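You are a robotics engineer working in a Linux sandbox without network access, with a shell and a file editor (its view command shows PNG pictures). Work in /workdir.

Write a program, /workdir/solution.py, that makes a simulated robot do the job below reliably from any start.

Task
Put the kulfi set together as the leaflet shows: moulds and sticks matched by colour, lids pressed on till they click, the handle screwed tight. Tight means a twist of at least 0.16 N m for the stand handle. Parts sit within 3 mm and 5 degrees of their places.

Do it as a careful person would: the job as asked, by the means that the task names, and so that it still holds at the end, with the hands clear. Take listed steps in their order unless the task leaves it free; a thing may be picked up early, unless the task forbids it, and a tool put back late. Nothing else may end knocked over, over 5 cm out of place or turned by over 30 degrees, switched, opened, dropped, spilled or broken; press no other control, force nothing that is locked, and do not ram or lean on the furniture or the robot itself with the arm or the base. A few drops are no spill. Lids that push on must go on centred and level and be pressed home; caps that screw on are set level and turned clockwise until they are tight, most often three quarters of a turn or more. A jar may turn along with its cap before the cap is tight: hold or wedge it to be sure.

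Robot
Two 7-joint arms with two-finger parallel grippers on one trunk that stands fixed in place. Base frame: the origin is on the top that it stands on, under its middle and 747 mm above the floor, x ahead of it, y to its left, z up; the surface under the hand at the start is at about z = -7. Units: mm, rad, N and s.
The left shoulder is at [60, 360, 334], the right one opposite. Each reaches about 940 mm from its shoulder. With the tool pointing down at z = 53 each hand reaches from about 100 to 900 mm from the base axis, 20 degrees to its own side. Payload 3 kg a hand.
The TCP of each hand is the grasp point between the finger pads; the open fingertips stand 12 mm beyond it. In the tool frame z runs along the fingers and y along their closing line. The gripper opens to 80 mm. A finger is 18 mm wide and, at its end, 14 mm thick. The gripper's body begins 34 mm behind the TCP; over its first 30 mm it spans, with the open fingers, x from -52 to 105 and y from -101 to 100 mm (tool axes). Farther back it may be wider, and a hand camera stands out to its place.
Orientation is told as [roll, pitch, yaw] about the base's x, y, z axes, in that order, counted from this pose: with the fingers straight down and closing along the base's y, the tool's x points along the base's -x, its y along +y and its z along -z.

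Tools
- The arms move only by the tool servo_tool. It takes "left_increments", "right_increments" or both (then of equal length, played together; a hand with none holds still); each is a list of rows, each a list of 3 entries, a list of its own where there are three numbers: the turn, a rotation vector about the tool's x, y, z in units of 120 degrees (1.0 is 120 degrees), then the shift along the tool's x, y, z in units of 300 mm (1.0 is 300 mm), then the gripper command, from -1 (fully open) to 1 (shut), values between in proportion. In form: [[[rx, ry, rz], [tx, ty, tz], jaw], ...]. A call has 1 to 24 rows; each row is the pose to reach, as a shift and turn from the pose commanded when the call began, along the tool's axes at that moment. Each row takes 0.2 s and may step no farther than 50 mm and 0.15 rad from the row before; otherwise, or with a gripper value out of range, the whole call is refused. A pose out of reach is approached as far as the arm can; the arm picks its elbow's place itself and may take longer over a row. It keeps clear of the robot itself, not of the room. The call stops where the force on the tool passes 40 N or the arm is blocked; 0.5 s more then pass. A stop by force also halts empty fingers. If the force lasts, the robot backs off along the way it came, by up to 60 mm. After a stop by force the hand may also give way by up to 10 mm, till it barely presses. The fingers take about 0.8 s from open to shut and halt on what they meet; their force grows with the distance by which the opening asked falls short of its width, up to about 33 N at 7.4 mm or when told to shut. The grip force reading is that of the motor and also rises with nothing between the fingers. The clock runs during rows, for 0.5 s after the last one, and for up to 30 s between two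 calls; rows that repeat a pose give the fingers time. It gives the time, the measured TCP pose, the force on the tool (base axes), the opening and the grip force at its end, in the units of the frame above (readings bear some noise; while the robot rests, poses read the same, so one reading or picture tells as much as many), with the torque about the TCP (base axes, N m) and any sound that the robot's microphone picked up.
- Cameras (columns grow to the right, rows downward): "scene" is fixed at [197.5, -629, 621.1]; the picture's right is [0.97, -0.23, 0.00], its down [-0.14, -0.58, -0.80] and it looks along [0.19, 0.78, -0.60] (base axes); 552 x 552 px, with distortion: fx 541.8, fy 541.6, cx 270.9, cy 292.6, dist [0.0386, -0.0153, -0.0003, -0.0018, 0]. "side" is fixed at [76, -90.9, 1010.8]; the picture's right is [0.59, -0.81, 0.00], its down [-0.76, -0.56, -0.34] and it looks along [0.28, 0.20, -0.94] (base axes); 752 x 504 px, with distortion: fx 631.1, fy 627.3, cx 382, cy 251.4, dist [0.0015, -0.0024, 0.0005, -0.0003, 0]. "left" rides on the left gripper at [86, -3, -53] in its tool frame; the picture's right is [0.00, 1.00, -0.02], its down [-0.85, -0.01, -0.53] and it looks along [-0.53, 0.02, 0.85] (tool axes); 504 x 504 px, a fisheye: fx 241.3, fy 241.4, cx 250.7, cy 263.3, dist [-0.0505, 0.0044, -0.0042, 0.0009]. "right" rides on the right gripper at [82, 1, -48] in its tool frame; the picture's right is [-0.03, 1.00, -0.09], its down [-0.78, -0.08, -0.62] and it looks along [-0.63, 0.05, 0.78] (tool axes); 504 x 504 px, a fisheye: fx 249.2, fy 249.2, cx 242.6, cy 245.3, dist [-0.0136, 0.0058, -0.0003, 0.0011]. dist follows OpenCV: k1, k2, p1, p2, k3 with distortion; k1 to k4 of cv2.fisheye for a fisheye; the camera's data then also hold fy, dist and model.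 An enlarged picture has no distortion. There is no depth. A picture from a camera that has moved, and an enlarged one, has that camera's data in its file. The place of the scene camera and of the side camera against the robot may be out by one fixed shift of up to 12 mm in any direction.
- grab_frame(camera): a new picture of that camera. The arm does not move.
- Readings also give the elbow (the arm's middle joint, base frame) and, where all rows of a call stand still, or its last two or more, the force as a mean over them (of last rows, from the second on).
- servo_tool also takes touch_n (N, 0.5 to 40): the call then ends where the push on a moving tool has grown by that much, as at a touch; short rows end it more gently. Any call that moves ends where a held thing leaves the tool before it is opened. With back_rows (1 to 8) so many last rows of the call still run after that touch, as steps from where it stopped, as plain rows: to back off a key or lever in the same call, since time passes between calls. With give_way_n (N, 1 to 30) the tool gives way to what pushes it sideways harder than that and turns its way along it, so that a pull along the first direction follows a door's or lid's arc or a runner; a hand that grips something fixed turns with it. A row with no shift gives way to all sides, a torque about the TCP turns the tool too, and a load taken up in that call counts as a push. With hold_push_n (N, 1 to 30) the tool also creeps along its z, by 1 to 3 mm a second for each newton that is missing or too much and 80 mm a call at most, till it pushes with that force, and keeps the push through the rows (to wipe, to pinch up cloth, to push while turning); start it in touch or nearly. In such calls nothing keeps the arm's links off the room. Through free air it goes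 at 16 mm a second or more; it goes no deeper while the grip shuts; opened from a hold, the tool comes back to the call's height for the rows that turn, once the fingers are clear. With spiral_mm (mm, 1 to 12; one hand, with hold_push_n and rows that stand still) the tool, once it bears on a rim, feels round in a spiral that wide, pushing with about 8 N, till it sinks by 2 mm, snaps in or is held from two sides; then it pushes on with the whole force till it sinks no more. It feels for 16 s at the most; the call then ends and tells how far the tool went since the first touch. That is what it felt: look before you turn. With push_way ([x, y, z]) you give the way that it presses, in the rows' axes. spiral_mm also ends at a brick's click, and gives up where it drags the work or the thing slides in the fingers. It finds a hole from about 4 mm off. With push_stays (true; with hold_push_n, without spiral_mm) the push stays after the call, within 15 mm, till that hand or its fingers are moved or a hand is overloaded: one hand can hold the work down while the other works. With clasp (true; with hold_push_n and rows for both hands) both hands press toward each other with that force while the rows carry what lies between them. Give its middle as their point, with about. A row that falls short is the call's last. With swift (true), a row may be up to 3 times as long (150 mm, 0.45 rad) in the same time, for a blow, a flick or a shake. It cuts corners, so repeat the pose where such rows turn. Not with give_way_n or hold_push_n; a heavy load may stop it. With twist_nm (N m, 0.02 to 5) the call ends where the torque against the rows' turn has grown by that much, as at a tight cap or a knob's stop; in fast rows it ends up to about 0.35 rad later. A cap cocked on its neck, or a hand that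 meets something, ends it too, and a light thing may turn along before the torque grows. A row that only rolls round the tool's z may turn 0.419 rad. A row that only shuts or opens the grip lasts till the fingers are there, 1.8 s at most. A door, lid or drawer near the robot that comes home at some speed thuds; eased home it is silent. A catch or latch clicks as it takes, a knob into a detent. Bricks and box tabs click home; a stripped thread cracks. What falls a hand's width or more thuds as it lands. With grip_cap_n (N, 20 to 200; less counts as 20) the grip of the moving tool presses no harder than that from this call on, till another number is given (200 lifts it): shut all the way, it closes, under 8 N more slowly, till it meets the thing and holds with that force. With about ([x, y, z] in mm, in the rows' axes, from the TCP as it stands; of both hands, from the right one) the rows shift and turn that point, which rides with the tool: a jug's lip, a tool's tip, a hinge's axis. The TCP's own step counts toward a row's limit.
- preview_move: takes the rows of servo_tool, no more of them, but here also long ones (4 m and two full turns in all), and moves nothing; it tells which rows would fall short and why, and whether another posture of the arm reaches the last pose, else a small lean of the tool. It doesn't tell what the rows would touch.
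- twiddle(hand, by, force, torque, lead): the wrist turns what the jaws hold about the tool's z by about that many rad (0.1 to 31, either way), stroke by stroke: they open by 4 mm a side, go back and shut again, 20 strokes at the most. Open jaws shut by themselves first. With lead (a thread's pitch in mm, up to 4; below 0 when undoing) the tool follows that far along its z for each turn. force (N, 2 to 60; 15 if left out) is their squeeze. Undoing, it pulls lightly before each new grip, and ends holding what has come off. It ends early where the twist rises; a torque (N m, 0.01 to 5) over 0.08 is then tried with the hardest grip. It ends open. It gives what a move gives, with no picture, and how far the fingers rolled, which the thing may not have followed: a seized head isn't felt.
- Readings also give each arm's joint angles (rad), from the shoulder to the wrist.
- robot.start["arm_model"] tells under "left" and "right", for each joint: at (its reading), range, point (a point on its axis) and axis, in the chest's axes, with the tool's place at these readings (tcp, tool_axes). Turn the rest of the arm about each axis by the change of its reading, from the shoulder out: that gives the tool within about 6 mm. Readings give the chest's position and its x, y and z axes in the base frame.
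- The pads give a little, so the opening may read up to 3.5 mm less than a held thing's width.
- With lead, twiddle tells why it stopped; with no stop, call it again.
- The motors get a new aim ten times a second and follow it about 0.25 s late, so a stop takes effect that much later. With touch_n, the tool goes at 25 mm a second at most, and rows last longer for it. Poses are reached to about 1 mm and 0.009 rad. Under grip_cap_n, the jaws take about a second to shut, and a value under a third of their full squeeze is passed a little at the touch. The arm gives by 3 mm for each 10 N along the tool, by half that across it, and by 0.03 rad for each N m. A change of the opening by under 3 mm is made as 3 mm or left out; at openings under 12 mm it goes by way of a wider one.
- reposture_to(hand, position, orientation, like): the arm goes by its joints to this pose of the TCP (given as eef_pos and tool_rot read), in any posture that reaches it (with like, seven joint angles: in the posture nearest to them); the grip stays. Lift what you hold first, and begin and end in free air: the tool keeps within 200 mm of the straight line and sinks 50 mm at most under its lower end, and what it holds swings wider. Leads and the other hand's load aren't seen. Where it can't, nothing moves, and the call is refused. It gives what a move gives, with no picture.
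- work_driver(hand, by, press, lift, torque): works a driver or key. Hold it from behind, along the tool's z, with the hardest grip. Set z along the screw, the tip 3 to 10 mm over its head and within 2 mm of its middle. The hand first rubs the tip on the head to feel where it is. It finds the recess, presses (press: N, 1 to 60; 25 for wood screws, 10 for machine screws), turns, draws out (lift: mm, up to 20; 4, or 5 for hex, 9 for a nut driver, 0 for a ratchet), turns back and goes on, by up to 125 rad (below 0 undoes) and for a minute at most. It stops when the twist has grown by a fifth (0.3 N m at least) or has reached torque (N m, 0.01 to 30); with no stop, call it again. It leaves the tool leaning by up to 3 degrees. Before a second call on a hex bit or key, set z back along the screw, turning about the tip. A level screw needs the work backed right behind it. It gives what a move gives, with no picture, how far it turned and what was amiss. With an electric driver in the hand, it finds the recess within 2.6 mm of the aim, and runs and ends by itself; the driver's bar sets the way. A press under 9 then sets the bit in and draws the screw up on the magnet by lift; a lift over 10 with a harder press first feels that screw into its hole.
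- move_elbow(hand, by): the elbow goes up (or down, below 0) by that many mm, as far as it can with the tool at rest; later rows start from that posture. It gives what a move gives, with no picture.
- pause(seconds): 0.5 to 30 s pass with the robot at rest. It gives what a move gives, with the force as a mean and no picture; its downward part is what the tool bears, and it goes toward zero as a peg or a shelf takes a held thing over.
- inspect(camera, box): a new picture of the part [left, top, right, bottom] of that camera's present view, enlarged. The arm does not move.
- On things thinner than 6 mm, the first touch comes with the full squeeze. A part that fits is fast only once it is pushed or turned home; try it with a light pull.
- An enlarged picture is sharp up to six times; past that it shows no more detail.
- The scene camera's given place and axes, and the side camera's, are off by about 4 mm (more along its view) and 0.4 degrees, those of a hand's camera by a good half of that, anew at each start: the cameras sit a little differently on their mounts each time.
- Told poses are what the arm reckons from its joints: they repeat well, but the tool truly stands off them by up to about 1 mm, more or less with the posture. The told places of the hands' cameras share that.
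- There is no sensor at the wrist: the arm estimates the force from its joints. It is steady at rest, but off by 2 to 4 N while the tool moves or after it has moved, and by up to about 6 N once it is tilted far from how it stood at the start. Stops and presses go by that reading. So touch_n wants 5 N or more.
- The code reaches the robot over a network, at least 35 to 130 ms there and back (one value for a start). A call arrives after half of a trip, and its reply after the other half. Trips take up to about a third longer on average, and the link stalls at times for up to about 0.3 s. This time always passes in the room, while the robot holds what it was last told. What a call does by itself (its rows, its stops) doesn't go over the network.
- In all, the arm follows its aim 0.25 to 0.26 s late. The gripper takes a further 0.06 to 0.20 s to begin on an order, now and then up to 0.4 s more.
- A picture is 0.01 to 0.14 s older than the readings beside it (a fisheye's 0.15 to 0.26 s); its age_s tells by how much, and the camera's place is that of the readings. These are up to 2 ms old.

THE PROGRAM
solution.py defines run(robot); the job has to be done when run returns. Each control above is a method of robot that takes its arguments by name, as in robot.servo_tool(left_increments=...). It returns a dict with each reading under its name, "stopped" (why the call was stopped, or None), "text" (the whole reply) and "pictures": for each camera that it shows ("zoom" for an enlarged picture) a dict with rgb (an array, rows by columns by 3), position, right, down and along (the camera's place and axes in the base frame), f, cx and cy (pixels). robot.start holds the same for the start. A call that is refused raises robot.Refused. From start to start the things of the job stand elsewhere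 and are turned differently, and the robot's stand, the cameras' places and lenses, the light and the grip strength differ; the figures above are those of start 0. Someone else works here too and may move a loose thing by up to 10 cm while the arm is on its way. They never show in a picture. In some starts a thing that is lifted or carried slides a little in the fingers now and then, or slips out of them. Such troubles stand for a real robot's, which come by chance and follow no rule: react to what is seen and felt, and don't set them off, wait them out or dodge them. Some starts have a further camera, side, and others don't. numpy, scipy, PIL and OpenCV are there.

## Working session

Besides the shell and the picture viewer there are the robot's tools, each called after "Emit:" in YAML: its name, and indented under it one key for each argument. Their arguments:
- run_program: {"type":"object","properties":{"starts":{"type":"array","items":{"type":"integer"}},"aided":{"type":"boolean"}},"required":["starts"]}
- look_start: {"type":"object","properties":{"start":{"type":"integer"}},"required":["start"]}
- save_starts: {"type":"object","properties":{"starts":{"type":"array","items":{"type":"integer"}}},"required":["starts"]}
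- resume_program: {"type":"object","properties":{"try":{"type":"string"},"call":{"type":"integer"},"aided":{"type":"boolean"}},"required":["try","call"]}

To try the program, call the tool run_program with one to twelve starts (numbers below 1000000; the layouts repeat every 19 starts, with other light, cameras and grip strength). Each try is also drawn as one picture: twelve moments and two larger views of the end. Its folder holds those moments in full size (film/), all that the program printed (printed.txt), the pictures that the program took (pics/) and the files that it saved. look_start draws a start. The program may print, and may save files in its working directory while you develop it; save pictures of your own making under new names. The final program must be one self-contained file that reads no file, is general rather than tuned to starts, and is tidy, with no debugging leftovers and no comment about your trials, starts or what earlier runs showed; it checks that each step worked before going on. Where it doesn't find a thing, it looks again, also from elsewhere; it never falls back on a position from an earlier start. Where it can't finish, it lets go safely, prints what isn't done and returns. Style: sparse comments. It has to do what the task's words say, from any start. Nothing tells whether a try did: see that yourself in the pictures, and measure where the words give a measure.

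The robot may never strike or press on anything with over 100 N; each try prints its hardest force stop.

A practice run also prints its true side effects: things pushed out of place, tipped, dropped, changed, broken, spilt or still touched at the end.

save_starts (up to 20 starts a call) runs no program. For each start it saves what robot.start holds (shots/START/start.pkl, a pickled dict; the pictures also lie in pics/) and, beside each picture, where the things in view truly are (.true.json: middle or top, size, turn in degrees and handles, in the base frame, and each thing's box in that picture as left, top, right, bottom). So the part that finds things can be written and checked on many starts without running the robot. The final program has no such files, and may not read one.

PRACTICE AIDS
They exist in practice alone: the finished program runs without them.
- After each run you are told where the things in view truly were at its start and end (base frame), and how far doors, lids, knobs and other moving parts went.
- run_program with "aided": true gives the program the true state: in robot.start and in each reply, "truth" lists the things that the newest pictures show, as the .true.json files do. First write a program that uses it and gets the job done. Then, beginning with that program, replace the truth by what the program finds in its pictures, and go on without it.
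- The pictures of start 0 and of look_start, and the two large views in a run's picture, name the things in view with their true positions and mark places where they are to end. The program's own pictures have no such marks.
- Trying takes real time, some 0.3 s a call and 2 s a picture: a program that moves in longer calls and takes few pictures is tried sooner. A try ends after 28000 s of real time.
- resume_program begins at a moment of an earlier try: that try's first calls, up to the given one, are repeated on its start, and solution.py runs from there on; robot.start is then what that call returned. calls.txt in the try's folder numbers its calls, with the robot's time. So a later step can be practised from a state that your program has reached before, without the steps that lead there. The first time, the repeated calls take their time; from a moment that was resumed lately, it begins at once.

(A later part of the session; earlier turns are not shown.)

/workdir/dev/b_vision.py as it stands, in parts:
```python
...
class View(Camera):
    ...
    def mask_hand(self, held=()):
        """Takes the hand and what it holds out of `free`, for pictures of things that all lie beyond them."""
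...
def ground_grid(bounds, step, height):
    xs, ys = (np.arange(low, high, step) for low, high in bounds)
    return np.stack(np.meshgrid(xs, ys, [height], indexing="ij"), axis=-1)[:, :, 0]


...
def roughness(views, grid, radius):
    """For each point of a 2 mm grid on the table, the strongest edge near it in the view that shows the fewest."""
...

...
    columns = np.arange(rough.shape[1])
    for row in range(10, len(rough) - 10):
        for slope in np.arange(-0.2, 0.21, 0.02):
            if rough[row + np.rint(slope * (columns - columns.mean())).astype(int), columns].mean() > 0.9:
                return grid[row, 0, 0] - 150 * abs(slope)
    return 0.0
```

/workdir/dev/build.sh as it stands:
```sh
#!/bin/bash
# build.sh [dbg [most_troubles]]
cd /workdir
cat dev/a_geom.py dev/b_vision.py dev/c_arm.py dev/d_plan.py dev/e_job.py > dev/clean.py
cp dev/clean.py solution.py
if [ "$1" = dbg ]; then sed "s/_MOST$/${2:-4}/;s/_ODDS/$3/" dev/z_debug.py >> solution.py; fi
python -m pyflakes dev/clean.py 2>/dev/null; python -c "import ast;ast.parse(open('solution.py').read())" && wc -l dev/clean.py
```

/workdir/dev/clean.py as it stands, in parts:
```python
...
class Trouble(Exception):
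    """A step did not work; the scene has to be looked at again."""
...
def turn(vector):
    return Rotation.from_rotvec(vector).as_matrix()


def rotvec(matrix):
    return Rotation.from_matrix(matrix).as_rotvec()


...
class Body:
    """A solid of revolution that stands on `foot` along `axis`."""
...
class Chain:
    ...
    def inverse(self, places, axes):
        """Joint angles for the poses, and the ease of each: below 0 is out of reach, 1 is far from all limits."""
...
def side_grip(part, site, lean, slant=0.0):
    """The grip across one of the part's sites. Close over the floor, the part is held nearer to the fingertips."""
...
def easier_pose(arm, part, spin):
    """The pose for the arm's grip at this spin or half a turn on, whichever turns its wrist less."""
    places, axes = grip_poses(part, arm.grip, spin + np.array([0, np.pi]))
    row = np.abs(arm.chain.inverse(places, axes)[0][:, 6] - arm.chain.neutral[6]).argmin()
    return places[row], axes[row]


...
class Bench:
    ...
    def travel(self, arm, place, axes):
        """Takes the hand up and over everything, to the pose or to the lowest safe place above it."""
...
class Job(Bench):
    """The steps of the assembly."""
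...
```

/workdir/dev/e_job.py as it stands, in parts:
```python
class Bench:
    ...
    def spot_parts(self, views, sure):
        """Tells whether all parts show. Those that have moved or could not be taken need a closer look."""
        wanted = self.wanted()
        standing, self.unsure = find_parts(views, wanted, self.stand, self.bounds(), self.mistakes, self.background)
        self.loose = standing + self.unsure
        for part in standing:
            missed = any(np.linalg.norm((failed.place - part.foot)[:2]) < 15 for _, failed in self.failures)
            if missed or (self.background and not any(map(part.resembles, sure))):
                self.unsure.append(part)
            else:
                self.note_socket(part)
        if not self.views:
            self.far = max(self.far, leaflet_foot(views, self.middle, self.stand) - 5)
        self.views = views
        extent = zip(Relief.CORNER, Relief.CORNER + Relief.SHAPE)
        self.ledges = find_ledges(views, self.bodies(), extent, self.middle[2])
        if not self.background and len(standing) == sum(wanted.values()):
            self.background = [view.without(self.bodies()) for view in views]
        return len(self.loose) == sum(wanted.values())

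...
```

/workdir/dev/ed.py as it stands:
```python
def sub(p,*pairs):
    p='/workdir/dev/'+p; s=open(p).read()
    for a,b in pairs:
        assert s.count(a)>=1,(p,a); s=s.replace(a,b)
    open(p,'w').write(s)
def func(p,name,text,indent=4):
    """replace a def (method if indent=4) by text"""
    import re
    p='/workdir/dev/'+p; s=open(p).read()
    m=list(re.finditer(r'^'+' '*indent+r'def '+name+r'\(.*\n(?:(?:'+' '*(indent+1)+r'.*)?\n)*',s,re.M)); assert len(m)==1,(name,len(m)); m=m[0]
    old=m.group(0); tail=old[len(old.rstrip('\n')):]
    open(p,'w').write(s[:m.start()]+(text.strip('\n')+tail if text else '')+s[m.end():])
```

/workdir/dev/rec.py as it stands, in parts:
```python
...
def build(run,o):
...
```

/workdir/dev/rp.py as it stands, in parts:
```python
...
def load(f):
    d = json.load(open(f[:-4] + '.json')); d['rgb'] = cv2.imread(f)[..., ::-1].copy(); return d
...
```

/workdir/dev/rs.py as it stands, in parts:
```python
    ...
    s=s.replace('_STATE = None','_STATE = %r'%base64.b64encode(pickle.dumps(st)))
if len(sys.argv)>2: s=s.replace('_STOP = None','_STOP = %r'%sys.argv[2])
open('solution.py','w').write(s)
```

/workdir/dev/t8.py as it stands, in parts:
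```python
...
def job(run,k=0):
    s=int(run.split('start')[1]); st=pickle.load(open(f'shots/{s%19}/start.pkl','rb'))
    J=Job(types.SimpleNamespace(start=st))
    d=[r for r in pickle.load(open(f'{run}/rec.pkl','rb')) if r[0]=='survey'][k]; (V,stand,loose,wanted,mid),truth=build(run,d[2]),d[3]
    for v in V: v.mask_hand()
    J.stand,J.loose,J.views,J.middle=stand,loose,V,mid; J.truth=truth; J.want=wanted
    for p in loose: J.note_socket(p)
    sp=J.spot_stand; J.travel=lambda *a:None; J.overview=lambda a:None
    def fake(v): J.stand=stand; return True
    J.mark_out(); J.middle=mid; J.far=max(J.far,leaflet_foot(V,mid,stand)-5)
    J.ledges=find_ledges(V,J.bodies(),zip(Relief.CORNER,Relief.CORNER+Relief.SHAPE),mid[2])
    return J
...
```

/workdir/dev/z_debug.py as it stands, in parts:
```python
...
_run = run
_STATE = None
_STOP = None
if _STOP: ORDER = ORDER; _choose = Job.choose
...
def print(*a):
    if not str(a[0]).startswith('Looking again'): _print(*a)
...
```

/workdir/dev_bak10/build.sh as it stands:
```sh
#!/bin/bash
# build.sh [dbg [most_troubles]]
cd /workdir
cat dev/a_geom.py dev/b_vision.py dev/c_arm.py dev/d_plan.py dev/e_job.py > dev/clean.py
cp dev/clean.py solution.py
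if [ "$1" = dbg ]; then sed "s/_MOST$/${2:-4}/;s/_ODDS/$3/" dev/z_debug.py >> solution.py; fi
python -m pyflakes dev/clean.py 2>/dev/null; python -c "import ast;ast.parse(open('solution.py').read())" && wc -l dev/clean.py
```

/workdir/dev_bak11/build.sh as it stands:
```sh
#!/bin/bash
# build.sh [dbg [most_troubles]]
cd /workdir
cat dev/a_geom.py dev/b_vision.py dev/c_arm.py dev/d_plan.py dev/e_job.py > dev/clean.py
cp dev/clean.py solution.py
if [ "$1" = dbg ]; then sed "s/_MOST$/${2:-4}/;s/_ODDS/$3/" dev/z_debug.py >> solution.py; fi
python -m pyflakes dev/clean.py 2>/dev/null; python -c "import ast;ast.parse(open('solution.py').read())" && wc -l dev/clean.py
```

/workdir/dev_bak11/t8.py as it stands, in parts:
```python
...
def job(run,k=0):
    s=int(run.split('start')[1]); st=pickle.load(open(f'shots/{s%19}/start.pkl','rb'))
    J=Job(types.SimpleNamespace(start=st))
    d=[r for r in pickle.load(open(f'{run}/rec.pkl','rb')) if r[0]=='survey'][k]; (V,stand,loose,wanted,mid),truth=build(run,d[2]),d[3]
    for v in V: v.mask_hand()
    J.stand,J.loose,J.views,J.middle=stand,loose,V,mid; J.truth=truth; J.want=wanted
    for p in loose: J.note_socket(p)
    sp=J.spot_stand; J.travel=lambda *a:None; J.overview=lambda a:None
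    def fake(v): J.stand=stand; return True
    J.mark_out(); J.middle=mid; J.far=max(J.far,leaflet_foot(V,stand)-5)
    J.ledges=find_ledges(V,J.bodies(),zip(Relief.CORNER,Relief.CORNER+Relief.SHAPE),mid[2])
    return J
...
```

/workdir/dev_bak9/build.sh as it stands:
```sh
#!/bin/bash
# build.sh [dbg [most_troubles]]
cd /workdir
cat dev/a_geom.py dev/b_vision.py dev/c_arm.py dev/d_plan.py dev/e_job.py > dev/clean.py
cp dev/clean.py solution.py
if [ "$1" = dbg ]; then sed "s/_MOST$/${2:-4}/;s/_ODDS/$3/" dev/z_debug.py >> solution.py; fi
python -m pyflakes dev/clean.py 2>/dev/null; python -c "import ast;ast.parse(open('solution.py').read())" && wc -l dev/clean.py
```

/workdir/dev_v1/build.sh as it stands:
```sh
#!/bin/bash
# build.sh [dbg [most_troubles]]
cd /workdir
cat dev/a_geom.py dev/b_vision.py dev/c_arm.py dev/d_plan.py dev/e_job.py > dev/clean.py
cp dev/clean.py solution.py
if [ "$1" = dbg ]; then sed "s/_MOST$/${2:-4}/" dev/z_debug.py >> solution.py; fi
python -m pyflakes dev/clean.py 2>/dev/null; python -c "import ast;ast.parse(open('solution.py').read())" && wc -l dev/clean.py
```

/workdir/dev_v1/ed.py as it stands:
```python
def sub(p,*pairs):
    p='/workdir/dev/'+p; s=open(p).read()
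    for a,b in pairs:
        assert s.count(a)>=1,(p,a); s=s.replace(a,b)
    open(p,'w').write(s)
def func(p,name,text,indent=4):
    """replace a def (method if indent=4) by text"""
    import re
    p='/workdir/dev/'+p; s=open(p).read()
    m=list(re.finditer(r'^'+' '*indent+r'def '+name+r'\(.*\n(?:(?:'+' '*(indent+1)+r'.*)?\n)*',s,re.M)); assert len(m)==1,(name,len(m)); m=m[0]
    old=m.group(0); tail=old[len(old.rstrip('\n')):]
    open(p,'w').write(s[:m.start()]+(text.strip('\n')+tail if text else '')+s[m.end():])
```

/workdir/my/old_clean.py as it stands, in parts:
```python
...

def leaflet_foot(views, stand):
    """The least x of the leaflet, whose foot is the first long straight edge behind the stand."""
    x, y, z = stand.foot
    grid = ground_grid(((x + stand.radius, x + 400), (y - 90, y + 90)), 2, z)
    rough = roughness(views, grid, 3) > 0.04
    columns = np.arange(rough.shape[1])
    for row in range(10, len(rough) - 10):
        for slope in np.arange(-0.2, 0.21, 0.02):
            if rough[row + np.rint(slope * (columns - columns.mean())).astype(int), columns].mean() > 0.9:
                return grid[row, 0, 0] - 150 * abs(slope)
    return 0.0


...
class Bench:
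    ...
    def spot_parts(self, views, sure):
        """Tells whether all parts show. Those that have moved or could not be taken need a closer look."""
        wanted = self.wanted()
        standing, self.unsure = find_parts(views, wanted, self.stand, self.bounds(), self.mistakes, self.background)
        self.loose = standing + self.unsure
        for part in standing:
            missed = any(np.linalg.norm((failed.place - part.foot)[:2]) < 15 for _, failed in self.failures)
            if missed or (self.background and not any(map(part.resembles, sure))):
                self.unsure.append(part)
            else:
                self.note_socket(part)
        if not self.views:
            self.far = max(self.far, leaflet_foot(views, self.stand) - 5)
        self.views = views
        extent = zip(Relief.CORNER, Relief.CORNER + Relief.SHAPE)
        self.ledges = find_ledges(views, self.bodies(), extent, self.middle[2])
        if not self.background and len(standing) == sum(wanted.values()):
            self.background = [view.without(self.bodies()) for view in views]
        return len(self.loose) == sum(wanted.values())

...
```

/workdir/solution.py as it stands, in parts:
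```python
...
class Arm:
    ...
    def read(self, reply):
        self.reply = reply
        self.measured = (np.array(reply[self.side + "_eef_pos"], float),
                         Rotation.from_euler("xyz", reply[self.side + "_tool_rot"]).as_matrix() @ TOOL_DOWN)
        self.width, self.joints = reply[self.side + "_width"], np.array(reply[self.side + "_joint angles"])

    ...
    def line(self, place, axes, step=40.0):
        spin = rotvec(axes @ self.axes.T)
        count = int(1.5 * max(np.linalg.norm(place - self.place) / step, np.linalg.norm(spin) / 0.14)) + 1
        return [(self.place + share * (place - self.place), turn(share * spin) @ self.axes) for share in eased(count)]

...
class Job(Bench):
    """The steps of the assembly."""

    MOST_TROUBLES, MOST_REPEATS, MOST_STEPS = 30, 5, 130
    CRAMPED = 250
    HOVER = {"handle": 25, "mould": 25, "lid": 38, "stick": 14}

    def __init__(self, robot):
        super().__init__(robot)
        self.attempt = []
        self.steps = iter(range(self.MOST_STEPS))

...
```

View /workdir/my/a.png

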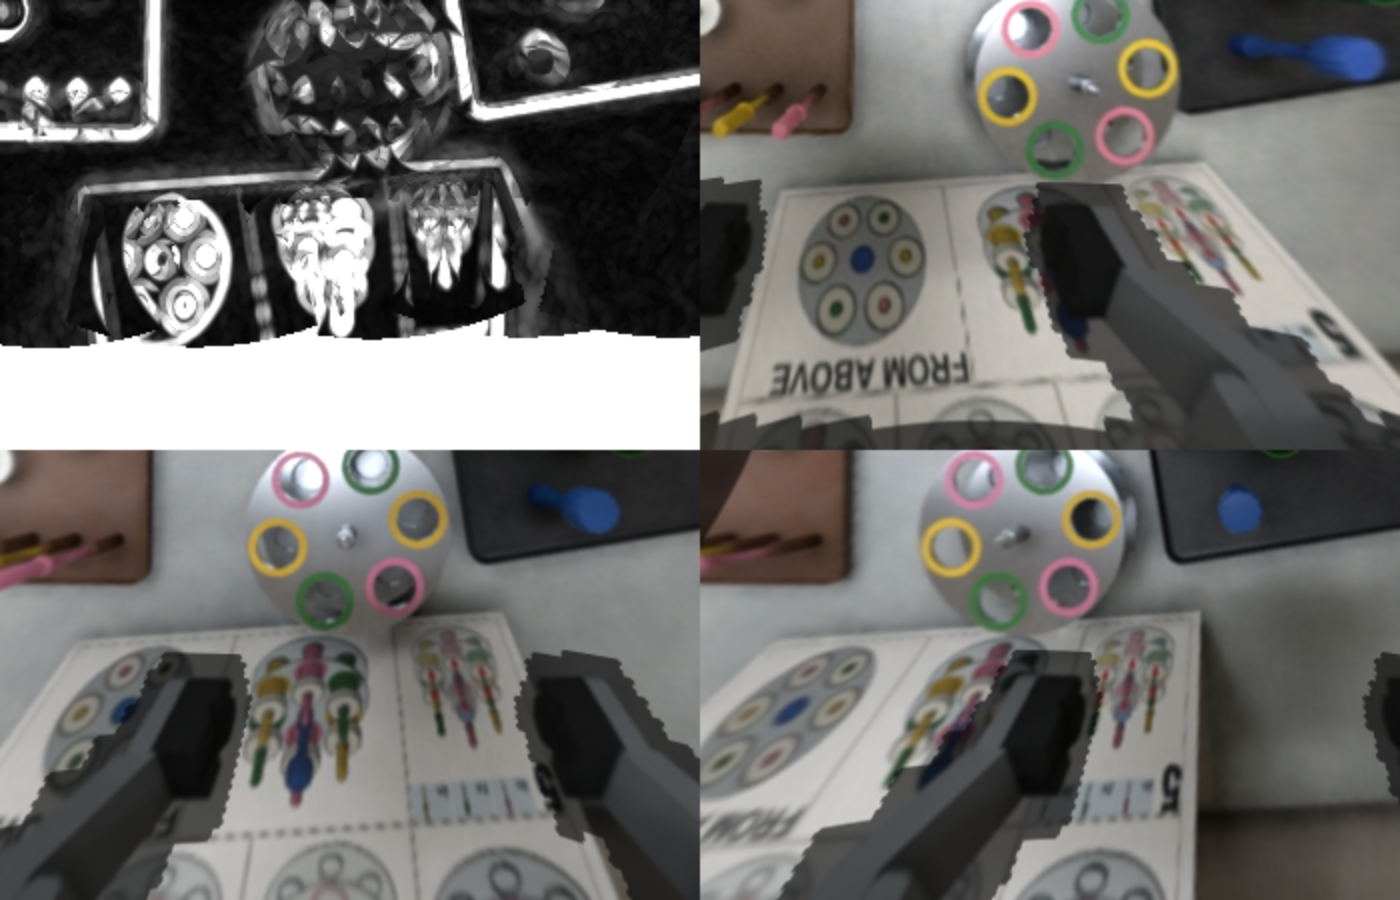

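```bash
cd /workdir && cp dev/clean.py my/old_clean.py && python - <<'E'
import sys; sys.path.insert(0,'dev')
from ed import *
sub('b_vision.py',('''def leaflet_foot(views, stand):
    """The least x of the leaflet, whose foot is the first long straight edge behind the stand."""
    x, y, z = stand.foot
    grid = ground_grid(((x + stand.radius, x + 400), (y - 90, y + 90)), 2, z)
    rough = roughness(views, grid, 3) > 0.04
''','''def leaflet_foot(views, middle, stand):
    """The least x of the leaflet, whose foot is the first long straight edge behind the work area's middle."""
    x, y, z = middle
    grid = ground_grid(((x + 90, x + 300), (y - 90, y + 90)), 2, z)
    edges = roughness(views, grid, 3)
    rough = ((edges > 0.04) & (edges < 1)) | (np.linalg.norm(grid - stand.foot, axis=2) < stand.radius + 25)
'''))
sub('e_job.py',('leaflet_foot(views, self.stand)','leaflet_foot(views, self.middle, self.stand)'))
sub('t8.py',('leaflet_foot(V,stand)','leaflet_foot(V,mid,stand)'))
E
dev/build.sh; cat > dev/lf.py <<'E'
from t8 import *
sys.path.insert(0,'my'); import old_clean
o=[]
for run in sorted(glob.glob('runs/02[67]_*')+glob.glob('runs/03[25]_*')+['runs/021_start124']):
    try: d=[r for r in pickle.load(open(f'{run}/rec.pkl','rb')) if r[0]=='survey'][0]
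    except Exception: continue
    V,stand,loose,wanted,mid=build(run,d[2])
    for v in V: v.mask_hand()
    a,b=old_clean.leaflet_foot(V,stand),leaflet_foot(V,mid,stand)
    o.append(f'{run[14:]}:{b-mid[0]:.0f}'+(f'(old {a-mid[0]:.0f})' if abs(a-b)>6 else ''))
print(*o)
E
python dev/lf.py; cd dev; sed -i '/^for _ in range(9)/,$d' r4.py; python r4.py
```

```text
2044 dev/clean.py
124:188 148:147 149:189 150:217 151:193 153:246 154:152 155:210 156:184(old 176) 157:161 158:190 159:-388(old 346) 160:197 161:164 162:194 163:163 164:158 165:179 166:210 167:150 168:193 169:227 1002:216 1004:186(old 194) 1008:249 170:191 171:232(old 225) 172:246 173:148 174:201 175:184 176:164 177:190 178:140 179:192 180:164 181:188 182:158 183:160 187:192
True 492.41857499411003
white lid [469.    99.75   4.54] [0. 0. 1.]
0.8263779527559054 [466.96  97.96  17.95] [-0.07  0.09 -0.99] 94.58271611016058 87.90286070143425
[]
```

```bash
cd /workdir && cat > dev/emb.sh <<'E'
#!/bin/bash
# emb.sh statefile stopkind [most]
cd /workdir; dev/build.sh dbg ${3:-6}; python - "$1" "$2" <<'P'
import sys
s=open('solution.py').read().replace('_STATE = None','_STATE = '+open(sys.argv[1]).read())
if sys.argv[2]!='-': s=s.replace('_STOP = None','_STOP = %r'%sys.argv[2])
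open('solution.py','w').write(s)
P
E
chmod +x dev/emb.sh; dev/emb.sh my/state1012.txt stick 3; sed -i 's/MOST_STEPS = 30, 5, 130/MOST_STEPS = 30, 5, 6/' solution.py; sed -n 790,800p runs/036_start1012/calls.txt | tr '\n' ';'
```

```text
2044 dev/clean.py
790 1272.3 s servo_tool;791 1277.3 s servo_tool;792 1278.2 s servo_tool;793 1279.0 s servo_tool;794 1280.2 s pause;795 1280.2 s grab_frame;796 1280.4 s inspect;797 1300.3 s servo_tool;798 1305.3 s servo_tool;799 1306.7 s servo_tool;800 1307.5 s servo_tool;
```

Emit:
resume_program:
  try: "036_start1012"
  call: 796
  aided: true

```text
start 1012: the program ran to its end; ended at 1711 s after 254 calls; force stops 0; side effects: none; picture: runs/039_start1012/film.png
truly, at the start (base frame, mm): kulfi stand middle [344.0, 122.0, 41.0], turned -79.0 degrees; yellow kulfi mould middle [200.0, 494.0, 44.0], turned -131.0 degrees; yellow kulfi stick middle [437.0, -87.0, 59.0], turned -91.0 degrees; green kulfi mould middle [333.0, 401.0, 44.0], turned 39.0 degrees; green kulfi stick middle [439.0, -171.0, 59.0], turned -91.0 degrees; pink kulfi mould middle [236.0, 395.0, 44.0], turned -34.0 degrees; pink kulfi stick middle [438.0, -46.0, 59.0], turned -91.0 degrees; yellow kulfi mould middle [317.0, 308.0, 44.0], turned 80.0 degrees; yellow kulfi stick middle [436.0, -212.0, 59.0], turned -91.0 degrees; green kulfi mould middle [289.0, 470.0, 44.0], turned -45.0 degrees; green kulfi stick middle [436.0, -255.0, 59.0], turned -91.0 degrees; pink kulfi mould middle [226.0, 287.0, 44.0], turned 78.0 degrees; pink kulfi stick middle [438.0, -128.0, 59.0], turned -91.0 degrees; stand handle middle [394.0, 371.0, 49.0], turned -118.0 degrees; mould lid middle [361.0, -163.0, 12.0], turned 86.0 degrees; mould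 lid middle [263.0, -40.0, 12.0], turned -12.0 degrees
truly, at the end (base frame, mm): kulfi stand middle [290.0, 105.0, 41.0], turned -80.0 degrees; yellow kulfi mould middle [278.0, 165.0, 48.0], turned -104.0 degrees; yellow kulfi stick middle [437.0, -87.0, 59.0], turned -91.0 degrees; green kulfi mould middle [346.0, 84.0, 48.0], turned 54.0 degrees; green kulfi stick middle [439.0, -171.0, 59.0], turned -91.0 degrees; pink kulfi mould middle [337.0, 144.0, 48.0], turned 3.0 degrees; pink kulfi stick middle [438.0, -46.0, 59.0], turned -91.0 degrees; yellow kulfi mould middle [300.0, 45.0, 48.0], turned 58.0 degrees; yellow kulfi stick middle [436.0, -212.0, 59.0], turned -91.0 degrees; green kulfi mould middle [233.0, 125.0, 48.0], turned 165.0 degrees; green kulfi stick middle [437.0, -255.0, 59.0], turned -91.0 degrees; pink kulfi mould middle [242.0, 66.0, 48.0], turned -56.0 degrees; pink kulfi stick middle [438.0, -128.0, 59.0], turned -91.0 degrees; stand handle middle [290.0, 105.0, 116.0], turned 118.0 degrees; mould lid middle [346.0, 84.0, 88.0], turned 49.0 degrees; mould lid middle [278.0, 165.0, 88.0], turned 3.0 degrees
Not done: white lid, pink stick, yellow stick, green stick, pink stick, yellow stick, green stick.
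calls 254 time 1711.3
```

```bash
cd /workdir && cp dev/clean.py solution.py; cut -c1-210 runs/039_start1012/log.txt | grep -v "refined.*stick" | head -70
```

```text
[39 1321s] SURVEY 6 views 7 of 7 cpu5 stand [418.6 179.7   0.5] | wl469,100 ps437,-129 ps437,-48 ys434,-212 ys435,-87 gs438,-172 gs436,-255
[39 1321s] PLAN RELOCATE blue handle [418.6 179.7  71.2] az1.00 right SHOVE[-130  -80    0] cost27.2/0.0 cpu21
[45 1355s]   fit locate_stand stand q0.89 d[0.4 4.4 0. ] yaw0.2 err[ 0.  -0.9] tt0
[47 1359s]   feel 8 free left over [-0.3 -0.1  0.4] F [1.  0.3 0.8]
[48 1360s]   width 32.5 q [0.81, 0.53, 0.19, 1.81, -0.13, 0.81, 0.03]
[51 1370s]   feel 12 free left over [-0.   0.1  3.5] F [  0.8   0.6 -11.5]
[87 1412s]   refined white lid 6 0.73(0.78)[453.  93.  11.]t1 0.63(0.65)[280.   9.   9.]t3 0.58(0.61)[304.  13.  13.]t2
[87 1412s]   refined white lid 6 0.77(0.81)[452.  92.  17.]t137 0.76(0.80)[453.  92.  20.]t15 0.72(0.80)[527. 185.  27.]t56
[87 1412s] SURVEY 6 views 7 of 7 cpu17 stand [289.2 103.4   0.5] | ps437,-47 ps437,-129 ys434,-212 ys435,-87 gs438,-173 gs436,-256 wl~453,93
[107 1460s]   refined white lid 3 0.84(0.70)[453.  94.   9.]t180 0.62(0.70)[455.  93.  22.]t129 0.62(0.70)[453.  94.  15.]t1
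[107 1460s]   BOOK white lid loose [107.2  11.9 -62.8] tilt179.5 
[107 1460s] PLAN white lid [453.3  94.2  17.3] az-1.00 right lean204 w47.5 cost4.0/4.0 cpu1
[119 1486s]   fit locate white lid q0.88 d[0.5 0.3 0.4] tilt0.3/179.3
[119 1486s]   fit locate white lid q0.89 d[0. 0. 0.] tilt0.1/179.3
[123 1493s]   fit locate white lid q0.85 d[ 0.2  0.1 -0.8] tilt0.3/179.6
[123 1493s]   fit locate white lid q0.81 d[ 0.  0. -0.] tilt0.1/179.7
[125 1497s]   feel 8 free left over [ 0.  -0.7 -0.6] F [ 1.3 -0.6 -0.9]
[126 1498s]   width 45.9 q [0.92, 0.67, -0.05, 2.02, -0.94, 0.42, -1.2]
[134 1519s]   fit locate_held white lid q0.64 d[-0.2  3.7  0.2] tilt0.4/90.4
[136 1519s]   fit locate_held white lid q0.60 d[ 0.1 -0.1 -0. ] tilt0.1/113.2
[139 1528s] TROUBLE the left arm fell short
[147 1543s]   !! reposture_to  [[0.278, -0.389, -0.009, 2.512, -0.002, 1.018, 0.267], [0.058, -0.365, -0.312, 2.525, -0.129, 0.967, -0.159], [460.1, 250.0, 319.9], [465.8, -469.7, 300.5]]
[180 1578s] SURVEY 6 views 6 of 6 cpu5 stand [290.  101.4   0.5] | ps437,-48 ps437,-129 ys434,-213 ys435,-86 gs438,-172 gs435,-254
[186 1592s]   fit locate_held white lid q0.62 d[-0.   0.2 -2.1] tilt3.0/93.1
[188 1592s]   fit locate_held white lid q0.64 d[ 0.2  0.1 -0.1] tilt0.3/113.5
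[191 1601s] TROUBLE the left arm fell short
[228 1648s] SURVEY 6 views 6 of 6 cpu5 stand [289.5 105.2   0.5] | ps437,-48 ps437,-129 ys434,-87 ys434,-212 gs438,-172 gs435,-255
[234 1662s]   fit locate_held white lid q0.64 d[-0.   0.4 -0.2] tilt0.7/93.8
[236 1662s]   fit locate_held white lid q0.62 d[ 0.1  0.2 -0.1] tilt0.3/113.5
[239 1670s] TROUBLE the left arm fell short
[248 1696s]   feel 6 touch left over [-0.5 -0.2 27.7] F [ 0.5  2.  -0.4]
```

```bash
cd /workdir; sed -n 930,940p runs/039_start1012/calls.txt | tr '\n' ';'; grep -h -B1 -A7 "az-\(1.00\|0.9\).*lean" runs/0[123]*/log.txt | grep -c PLAN; grep -l "tilt[0-9.]*/\(8[5-9]\|9[0-9]\|1[01][0-9]\)" runs/0[123]*/log.txt | while read f; do grep -H "PLAN white lid.*az-\(1.00\|0.9\).*lean" $f | cut -c1-130; done | head -30; grep -h "handed over" runs/*/log.txt runs/*/printed.txt | wc -l
cat >> solution.py <<'E'


def run(robot):
    print(robot.start["text"][:1500])
E
```

```text
930 1519.5 s inspect;931 1519.7 s inspect;932 1520.6 s inspect;933 1521.5 s servo_tool;934 1526.5 s servo_tool;935 1527.7 s servo_tool;936 1528.5 s servo_tool;937 1533.5 s servo_tool;938 1535.9 s servo_tool;939 1536.7 s servo_tool;940 1537.5 s servo_tool;15
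runs/019_start117/log.txt:[696 1245s] PLAN white lid [177.1  54.4   8. ] az-0.99 left lean-191 w47.1 cost1.0/1.0 cpu1
runs/019_start117/log.txt:[769 1382s] PLAN white lid [177.1  54.5   8.6] az-1.00 right lean-180 w47.1 cost5.2/5.2 cpu1
runs/020_start126/log.txt:[529 942s] PLAN white lid [437.7  95.7  81.3] az-1.00 right lean197 w46.6 cost4.9/4.9 cpu1
runs/023_start134/log.txt:[562 2516s] PLAN white lid [431.1   8.   18.6] az-1.00 left lean197 w52.8 cost7.7/7.7 cpu3
runs/024_start141/log.txt:[1022 1763s] PLAN white lid [206.8  53.2  18.5] az-0.96 right lean-187 w51.6 cost6.6/6.6 cpu1
runs/024_start142/log.txt:[758 1410s] PLAN white lid [410.1  67.3  18.3] az-0.98 right lean-199 w51.1 cost8.7/8.7 cpu2
runs/024_start143/log.txt:[848 1496s] PLAN white lid [267.2  28.5  18.7] az-1.00 right lean-179 w53.7 cost0.0/0.0 cpu1
runs/024_start144/log.txt:[885 1474s] PLAN white lid [ 403.9 -110.8   18.7] az-1.00 left lean204 w51.9 cost3.1/3.1 cpu1
runs/024_start144/log.txt:[1280 2233s] PLAN white lid [357.7 -54.7  22.2] az-0.90 right lean-154 w51.9 cost5.9/5.9 cpu0
runs/039_start1012/log.txt:[107 1460s] PLAN white lid [453.3  94.2  17.3] az-1.00 right lean204 w47.5 cost4.0/4.0 cpu1
5
```

Emit:
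resume_program:
  try: "039_start1012"
  call: 934

```text
start 1012: the program ran to its end; ended at 1527 s after 0 calls; force stops 0; side effects: kulfi lid5 is still touched; picture: runs/040_start1012/film.png
truly, at the start (base frame, mm): kulfi stand middle [344.0, 122.0, 41.0], turned -79.0 degrees; yellow kulfi mould middle [200.0, 494.0, 44.0], turned -131.0 degrees; yellow kulfi stick middle [437.0, -87.0, 59.0], turned -91.0 degrees; green kulfi mould middle [333.0, 401.0, 44.0], turned 39.0 degrees; green kulfi stick middle [439.0, -171.0, 59.0], turned -91.0 degrees; pink kulfi mould middle [236.0, 395.0, 44.0], turned -34.0 degrees; pink kulfi stick middle [438.0, -46.0, 59.0], turned -91.0 degrees; yellow kulfi mould middle [317.0, 308.0, 44.0], turned 80.0 degrees; yellow kulfi stick middle [436.0, -212.0, 59.0], turned -91.0 degrees; green kulfi mould middle [289.0, 470.0, 44.0], turned -45.0 degrees; green kulfi stick middle [436.0, -255.0, 59.0], turned -91.0 degrees; pink kulfi mould middle [226.0, 287.0, 44.0], turned 78.0 degrees; pink kulfi stick middle [438.0, -128.0, 59.0], turned -91.0 degrees; stand handle middle [394.0, 371.0, 49.0], turned -118.0 degrees; mould lid middle [361.0, -163.0, 12.0], turned 86.0 degrees; mould lid middle [263.0, -40.0, 12.0], turned -12.0 degrees
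truly, at the end (base frame, mm): kulfi stand middle [290.0, 105.0, 41.0], turned -80.0 degrees; yellow kulfi mould middle [278.0, 165.0, 48.0], turned -104.0 degrees; yellow kulfi stick middle [437.0, -87.0, 59.0], turned -91.0 degrees; green kulfi mould middle [346.0, 84.0, 48.0], turned 54.0 degrees; green kulfi stick middle [439.0, -171.0, 59.0], turned -91.0 degrees; pink kulfi mould middle [337.0, 144.0, 48.0], turned 3.0 degrees; pink kulfi stick middle [438.0, -46.0, 59.0], turned -91.0 degrees; yellow kulfi mould middle [300.0, 45.0, 48.0], turned 58.0 degrees; yellow kulfi stick middle [436.0, -212.0, 59.0], turned -91.0 degrees; green kulfi mould middle [233.0, 125.0, 48.0], turned 165.0 degrees; green kulfi stick middle [437.0, -255.0, 59.0], turned -91.0 degrees; pink kulfi mould middle [242.0, 66.0, 48.0], turned -56.0 degrees; pink kulfi stick middle [438.0, -128.0, 59.0], turned -91.0 degrees; stand handle middle [290.0, 105.0, 116.0], turned 118.0 degrees; mould lid middle [346.0, 84.0, 88.0], turned 49.0 degrees; mould lid middle [278.0, 165.0, 88.0], turned 3.0 degrees
time: 1526.5
left_eef_pos: [404.3, 176.4, 322.8]
left_tool_rot: [-1.412, -0.016, -0.038]
left_contact_force: [-2.4, 0.8, -2.9]
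left_moment: [-0.45, -0.14, 0.2]
left_width: 79.7
left_gripper_force: 0.0
left_joint angles: [0.653, -0.398, -0.663, 2.756, 1.299, 1.274, -0.84]
left_elbow: [40.9, 438.0, 650.0]
right_eef_pos: [399.5, -3.9, 318.9]
right_tool_rot: [3.131, 1.159, 1.562]
right_contact_force: [1.6, 2.6, -0.1]
right_moment: [0.26, 0.05, 0.06]
right_width: 45.6
right_gripper_force: 34.9
right_joint angles: [0.485, 0.119, -0.079, 2.648, 2.094, 1.822, 0.356]
right_elbow: [168.1, -309.9, 637.9]
left joints allow a turn about the tool's z of: [4.014, -2.793]
chest position: [0.1, 0.0, 333.8]
chest axes: [[1.0, 0.0, 0.0], [0.0, 1.0, 0.0], [0.0, 0.0, 1.0]]
```

```bash
cd /workdir && cp dev/clean.py solution.py; cat >> solution.py <<'E'


def run(robot):
    np.set_printoptions(suppress=True, precision=2, linewidth=200)
    robot.start={**robot.start,**robot.pause(seconds=1),'pictures':{k:robot.grab_frame(camera=k)['pictures'][k] for k in('left','right')}}
    J = Job(robot); L, R = J.arms
    J.middle = np.array([343., 120, 0.5]); J.far = 492
    print(L.joints, L.place, L.chain.low, L.chain.high)
    send = L.send
    def spy(poses, **k):
        r = send(poses, **k)
        print(len(poses), poses[-1][0], L.measured[0] - poses[-1][0], rotvec(L.measured[1] @ poses[-1][1].T), L.joints, L.chain.inverse(poses[-1][0][None], poses[-1][1][None]), [l for l in L.reply['text'].split('\n') if not l.startswith(('left', 'right', 'chest'))])
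        return r
    L.send = spy
    lid = Body('lid', 'white', .988, [400, 3, 320], Y)
    L.grip = side_grip(lid, 0, 0.0)
    place, axes = easier_pose(L, lid, np.pi / 2)
    try:
        J.travel(L, place + 120 * lid.axis, axes)
    except Trouble as t:
        print(t)
E
```

```text
(no output)
```

Emit:
resume_program:
  try: "039_start1012"
  call: 932

```text
start 1012: the program ran to its end; ended at 1530 s after 6 calls; force stops 0; side effects: kulfi lid5 is still touched; picture: runs/041_start1012/film.png
truly, at the start (base frame, mm): kulfi stand middle [344.0, 122.0, 41.0], turned -79.0 degrees; yellow kulfi mould middle [200.0, 494.0, 44.0], turned -131.0 degrees; yellow kulfi stick middle [437.0, -87.0, 59.0], turned -91.0 degrees; green kulfi mould middle [333.0, 401.0, 44.0], turned 39.0 degrees; green kulfi stick middle [439.0, -171.0, 59.0], turned -91.0 degrees; pink kulfi mould middle [236.0, 395.0, 44.0], turned -34.0 degrees; pink kulfi stick middle [438.0, -46.0, 59.0], turned -91.0 degrees; yellow kulfi mould middle [317.0, 308.0, 44.0], turned 80.0 degrees; yellow kulfi stick middle [436.0, -212.0, 59.0], turned -91.0 degrees; green kulfi mould middle [289.0, 470.0, 44.0], turned -45.0 degrees; green kulfi stick middle [436.0, -255.0, 59.0], turned -91.0 degrees; pink kulfi mould middle [226.0, 287.0, 44.0], turned 78.0 degrees; pink kulfi stick middle [438.0, -128.0, 59.0], turned -91.0 degrees; stand handle middle [394.0, 371.0, 49.0], turned -118.0 degrees; mould lid middle [361.0, -163.0, 12.0], turned 86.0 degrees; mould lid middle [263.0, -40.0, 12.0], turned -12.0 degrees
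truly, at the end (base frame, mm): kulfi stand middle [290.0, 105.0, 41.0], turned -80.0 degrees; yellow kulfi mould middle [278.0, 165.0, 48.0], turned -104.0 degrees; yellow kulfi stick middle [437.0, -87.0, 59.0], turned -91.0 degrees; green kulfi mould middle [346.0, 84.0, 48.0], turned 54.0 degrees; green kulfi stick middle [439.0, -171.0, 59.0], turned -91.0 degrees; pink kulfi mould middle [337.0, 144.0, 48.0], turned 3.0 degrees; pink kulfi stick middle [438.0, -46.0, 59.0], turned -91.0 degrees; yellow kulfi mould middle [300.0, 45.0, 48.0], turned 58.0 degrees; yellow kulfi stick middle [436.0, -212.0, 59.0], turned -91.0 degrees; green kulfi mould middle [233.0, 125.0, 48.0], turned 165.0 degrees; green kulfi stick middle [437.0, -255.0, 59.0], turned -91.0 degrees; pink kulfi mould middle [242.0, 66.0, 48.0], turned -56.0 degrees; pink kulfi stick middle [438.0, -128.0, 59.0], turned -91.0 degrees; stand handle middle [290.0, 105.0, 116.0], turned 118.0 degrees; mould lid middle [346.0, 84.0, 88.0], turned 49.0 degrees; mould lid middle [278.0, 165.0, 88.0], turned 3.0 degrees
[-0.12 -0.43 -0.61  2.53 -0.3   1.   -0.53] [364.4 645.8 298.1] [-2.86 -1.73 -2.86  0.1  -2.86 -0.58 -3.65] [2.86 1.73 2.86 3.04 2.86 3.12 2.08]
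1 [364.4 645.8 298.1] [0. 0. 0.] [0. 0. 0.] [-0.12 -0.43 -0.61  2.53 -0.3   1.   -0.53] (array([[-0.75, -0.35,  0.  ,  2.54, -0.02,  0.96, -0.75]]), array([1.])) ['time: 1523.2']
22 [401.08 161.41 318.03] [5.92 7.09 8.17] [-0.01 -0.01  0.01] [ 0.7  -0.39 -0.69  2.75  1.35  1.28 -0.86] (array([[ 0.04, -0.29, -0.04,  2.75,  1.45,  1.49, -0.9 ]]), array([-0.11])) ['time: 1528.2']
3 [403.31 209.08 315.37] [-0.01  0.32  0.13] [-0.   -0.    0.01] [ 0.59 -0.44 -0.66  2.74  1.09  1.23 -0.74] (array([[-0.05, -0.34, -0.05,  2.72,  1.22,  1.46, -0.82]]), array([0.35])) ['time: 1529.5']
the left arm fell short
```

```bash
cd /workdir && python - <<'E'
s=open('solution.py').read()
s+='''
    for off in (150, 120, 80, 50):
        poses = L.line(place + off * lid.axis, axes, 15)
        rows = [[(rotvec(L.axes.T @ a) / np.radians(120)).tolist(), (L.axes.T @ (p - L.place) / 300).tolist(), -1] for p, a in poses]
        print(robot.preview_move(left_increments=rows)['text'][:300])
        L.send(poses); L.place, L.axes = L.measured
'''
s=s.replace(", L.chain.inverse(poses[-1][0][None], poses[-1][1][None]), [l for l in L.reply['text'].split('\\n') if not l.startswith(('left', 'right', 'chest'))])",")")
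open('solution.py','w').write(s)
E
```

```text
(no output)
```

Emit:
resume_program:
  try: "039_start1012"
  call: 932

```text
start 1012: the program ran to its end; ended at 1535 s after 14 calls; force stops 0; side effects: kulfi lid5 is still touched; picture: runs/042_start1012/film.png
truly, at the start (base frame, mm): kulfi stand middle [344.0, 122.0, 41.0], turned -79.0 degrees; yellow kulfi mould middle [200.0, 494.0, 44.0], turned -131.0 degrees; yellow kulfi stick middle [437.0, -87.0, 59.0], turned -91.0 degrees; green kulfi mould middle [333.0, 401.0, 44.0], turned 39.0 degrees; green kulfi stick middle [439.0, -171.0, 59.0], turned -91.0 degrees; pink kulfi mould middle [236.0, 395.0, 44.0], turned -34.0 degrees; pink kulfi stick middle [438.0, -46.0, 59.0], turned -91.0 degrees; yellow kulfi mould middle [317.0, 308.0, 44.0], turned 80.0 degrees; yellow kulfi stick middle [436.0, -212.0, 59.0], turned -91.0 degrees; green kulfi mould middle [289.0, 470.0, 44.0], turned -45.0 degrees; green kulfi stick middle [436.0, -255.0, 59.0], turned -91.0 degrees; pink kulfi mould middle [226.0, 287.0, 44.0], turned 78.0 degrees; pink kulfi stick middle [438.0, -128.0, 59.0], turned -91.0 degrees; stand handle middle [394.0, 371.0, 49.0], turned -118.0 degrees; mould lid middle [361.0, -163.0, 12.0], turned 86.0 degrees; mould lid middle [263.0, -40.0, 12.0], turned -12.0 degrees
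truly, at the end (base frame, mm): kulfi stand middle [290.0, 105.0, 41.0], turned -80.0 degrees; yellow kulfi mould middle [278.0, 165.0, 48.0], turned -104.0 degrees; yellow kulfi stick middle [437.0, -87.0, 59.0], turned -91.0 degrees; green kulfi mould middle [346.0, 84.0, 48.0], turned 54.0 degrees; green kulfi stick middle [439.0, -171.0, 59.0], turned -91.0 degrees; pink kulfi mould middle [337.0, 144.0, 48.0], turned 3.0 degrees; pink kulfi stick middle [438.0, -46.0, 59.0], turned -91.0 degrees; yellow kulfi mould middle [300.0, 45.0, 48.0], turned 58.0 degrees; yellow kulfi stick middle [436.0, -212.0, 59.0], turned -91.0 degrees; green kulfi mould middle [233.0, 125.0, 48.0], turned 165.0 degrees; green kulfi stick middle [437.0, -255.0, 59.0], turned -91.0 degrees; pink kulfi mould middle [242.0, 66.0, 48.0], turned -56.0 degrees; pink kulfi stick middle [438.0, -128.0, 59.0], turned -91.0 degrees; stand handle middle [290.0, 105.0, 116.0], turned 118.0 degrees; mould lid middle [346.0, 84.0, 88.0], turned 49.0 degrees; mould lid middle [278.0, 165.0, 88.0], turned 3.0 degrees
[-0.12 -0.43 -0.61  2.53 -0.3   1.   -0.53] [364.3 645.9 298.2] [-2.86 -1.73 -2.86  0.1  -2.86 -0.58 -3.65] [2.86 1.73 2.86 3.04 2.86 3.12 2.08]
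1 [364.3 645.9 298.2] [0. 0. 0.] [0. 0. 0.] [-0.12 -0.43 -0.61  2.53 -0.3   1.   -0.53]
22 [401.08 161.41 318.03] [5.72 7.19 8.97] [-0.01 -0.01  0.02] [ 0.68 -0.39 -0.67  2.75  1.35  1.29 -0.86]
3 [403.31 209.08 315.39] [ 0.39  0.02 -0.69] [-0. -0. -0.] [ 0.6  -0.43 -0.67  2.73  1.09  1.24 -0.74]
the left arm fell short
every row is in reach
5 [400.   161.44 320.  ] [ 0.7  -0.04 -0.2 ] [-0.   -0.01 -0.  ] [ 0.73 -0.33 -0.75  2.78  1.46  1.38 -0.96]
every row is in reach
3 [400.   131.44 320.  ] [-1.   -0.34  0.  ] [-0.  0.  0.] [ 0.78 -0.32 -0.69  2.78  1.55  1.34 -0.96]
every row is in reach
4 [400.    91.44 320.  ] [ 0.2  -0.44  0.  ] [-0.  0.  0.] [ 0.85 -0.28 -0.62  2.75  1.68  1.31 -0.99]
every row is in reach
3 [400.    61.44 320.  ] [-0.4   0.26 -0.7 ] [-0.   -0.01 -0.  ] [ 0.89 -0.24 -0.58  2.73  1.77  1.28 -1.01]
```

```bash
cd /workdir; python - <<'E'
import sys; sys.path.insert(0,'dev')
from ed import *
func('c_arm.py','follow','''
    def follow(self, poses):
        """Moves through free air and checks that the hand arrives. A small lag is made up for."""
        path, lags = [(self.place, self.axes)] + poses, 0
        while poses:
            sent, poses = poses[:22], poses[22:]
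            stopped = self.send(sent)
            shift, spin = self.measured[0] - self.place, rotvec(self.measured[1] @ self.axes.T)
            lag = max(np.linalg.norm(shift), 130 * np.linalg.norm(spin))
            self.place, self.axes = self.place + 0.4 * shift, turn(0.3 * spin) @ self.axes
            if stopped or lag > 8:
                self.place, self.axes = self.measured
                poses, lags = self.line(*sent[-1], 15) + poses, lags + 1
            if stopped or lag > 35 or lags > 2:
                self.back_away(path)
                raise Trouble(f"the {self.side} arm {'was stopped on its way' if stopped else 'fell short'}")

    def back_away(self, path):
        gaps = [np.linalg.norm(place - self.place) + 100 * np.linalg.norm(axes - self.axes) for place, axes in path]
        back = max([row for row in range(np.argmin(gaps)) if gaps[row] > 60], default=0)
        self.send(self.line(*path[back])[:22])
''')
E
dev/build.sh; grep -H -B9 "handed over" runs/*/log.txt | cut -c1-170 | sed 's/runs.//;s/_start/_/;s/.log.txt//' | grep -v "fit locate " | head -50; echo; grep -H -A10 "PLAN DRAG" runs/024_start144/log.txt | cut -c28-170 | grep -v refined | head -50
```

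```text
2050 dev/clean.py
020_126-[529 942s]   BOOK white lid home [-0.7 -0.4 -0.2] tilt0.1 
020_126-[529 942s] PLAN white lid [437.7  95.7  81.3] az-1.00 right lean197 w46.6 cost4.9/4.9 cpu1
020_126-[547 975s]   feel 8 free left over [ 0.3  0.1 -0. ] F [-0.3  1.4  1.1]
020_126-[548 977s]   width 45.6 q [0.76, 0.64, 0.1, 1.8, 0.04, 1.0, 0.28]
020_126-[555 990s]   fit locate_held white lid q0.79 d[ 0.2  0.2 -0. ] tilt0.4/90.6
020_126-[563 1005s]   feel 10 touch left over [ 0.8 33.  -0.2] F [-0.4 -1.   1.7]
020_126:[565 1008s] TROUBLE the white lid could not be handed over
020_126-[604 1058s] SURVEY 6 views 9 of 9 cpu6 stand [386.5 127.9  -6.3] | wl350,447 wl375,519 wl345,329 ps531,424 ps544,506 ys519,343 ys537,465 gs524,3
020_126-[610 1073s]   fit locate_held white lid q0.78 d[ 0.  -0.1  0. ] tilt0.1/90.6
020_126-[618 1088s]   feel 10 touch left over [ 0.9 33.  -0.4] F [-0.8 -2.9  1.2]
020_126:[620 1091s] TROUBLE the white lid could not be handed over
020_126-[659 1140s] SURVEY 6 views 9 of 9 cpu6 stand [387.7 127.7  -6.3] | wl375,519 wl345,329 wl350,447 ps531,424 ps544,506 ys518,343 ys537,465 gs524,3
020_126-[665 1156s]   fit locate_held white lid q0.78 d[ 0. -0.  0.] tilt0.1/90.5
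020_126-[673 1170s]   feel 10 touch left over [ 0.9 32.2 -0.1] F [-0.5 -3.2  1.2]
020_126:[675 1174s] TROUBLE the white lid could not be handed over
020_126-[714 1224s] SURVEY 6 views 9 of 9 cpu7 stand [386.6 128.2  -6.3] | wl350,447 wl375,519 wl345,329 ps532,424 ps544,506 ys518,343 ys537,465 gs511,3
020_126-[720 1240s]   fit locate_held white lid q0.75 d[ 0. -0.  0.] tilt0.0/90.7
020_126-[728 1254s]   feel 10 touch left over [ 0.6 32.5 -0.5] F [-0.7 -2.6  1.4]
020_126:[730 1258s] TROUBLE the white lid could not be handed over
020_126-[763 1304s]   !! reposture_to  [[-0.101, -0.396, -0.497, 2.525, -0.22, 0.977, -0.445], [0.258, -0.391, 0.01, 2.512, 0.003, 1.018, 0.26], [402.9,
020_126-[773 1315s] SURVEY 6 views 9 of 9 cpu7 stand [386.7 128.1  -6.3] | wl375,519 wl345,329 wl350,449 ps532,424 ps544,505 ys518,344 ys538,465 gs525,3
020_126-[779 1331s]   fit locate_held white lid q0.75 d[-0.1 -0.  -0. ] tilt0.1/90.7
020_126-[787 1345s]   feel 10 touch left over [ 1.  32.5 -0.6] F [-0.4 -3.6  1.6]
020_126:[789 1349s] TROUBLE the white lid could not be handed over

1056 1788s] PLAN DRAG white lid [343.5 -45.7  14. ] az-1.00 left SHOVE[-26.7 -22.6   0. ] cost10.9/1.2 cpu21
1065 1832s]   width 0.0 q [0.71, 0.16, 0.42, 2.24, -0.71, 1.1, -0.77]
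1067 1840s]   feel 6 touch left over [ 0.4 -0.6 23.8] F [-0.5  0.   1.1]
1069 1843s]   feel 6 touch left over [ 0.1 -0.6 19.3] F [-0.6 -0.5  0.8]
1071 1846s]   feel 6 touch left over [-0.2 -0.6 11.9] F [-0.6 -0.3  1.7]
1073 1849s]   feel 6 touch left over [-0.  -0.4  9. ] F [-1.9  1.   1. ]
1111 1896s] SURVEY 6 views 7 of 7 cpu15 stand [352.   92.6  -4.5] | wl~366,-22 ps437,-79 ps431,-170 ys434,-125 ys428,-260 gs431,-216 gs427,-308
1131 1940s]   BOOK white lid loose [ -4.3 -51.8 -66.9] tilt164.4 
1131 1940s] PLAN DRAG white lid [344.4 -43.3  14.5] az-1.00 right SHOVE[-27.6 -21.5   0. ] cost12.1/1.6 cpu18
1136 1970s]   width 0.0 q [0.41, -0.14, 0.39, 2.62, 0.41, 0.63, -1.62]
1138 1979s]   feel 6 touch left over [ 0.7 -0.3 25.4] F [-0.6 -1.1  2.4]
1140 1981s]   feel 6 touch left over [ 0.8 -0.6 24.1] F [-0.9 -2.   2.9]
1142 1984s]   feel 6 touch left over [ 1.3 -0.5 22.6] F [ 0.  -1.7  2.3]
1144 1986s]   feel 6 touch left over [ 1.  -1.7 20.9] F [ 1.  -2.1  3.2]
1181 2031s] SURVEY 6 views 7 of 7 cpu9 stand [352.2  92.2  -4.5] | wl~358,-23 ps437,-80 ps431,-170 ys434,-125 ys428,-260 gs430,-216 gs427,-307
1204 2074s]   BOOK white lid loose [-11.5 -53.6 -66.6] tilt161.2 
1204 2074s] PLAN DRAG white lid [338.1 -46.9  14.6] az-1.00 left SHOVE[-26.7 -22.6   0. ] cost15.7/2.6 cpu22
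1214 2122s]   width 0.0 q [0.82, 0.13, 0.14, 2.25, -0.04, 0.97, -3.2]
1216 2131s]   feel 6 touch left over [ 0.2 -0.6 25.8] F [ 0.9 -1.5  0. ]
1218 2134s]   feel 6 touch left over [ 0.1 -1.4 22.4] F [-2.7 -1.5  1.4]
1220 2136s]   feel 6 touch left over [ 0.3 -1.  21.2] F [-1.3  0.   1.2]
1222 2138s]   feel 6 touch left over [-0.1 -1.9 19.5] F [-1.8 -0.5  1.9]
1260 2189s] SURVEY 6 views 7 of 7 cpu16 stand [352.2  93.   -4.5] | wl~356,-51 ps437,-79 ps432,-170 ys435,-125 ys428,-261 gs430,-216 gs427,-307
1280 2233s]   BOOK white lid loose [-15.1 -84.5 -60.3] tilt154.0 
```

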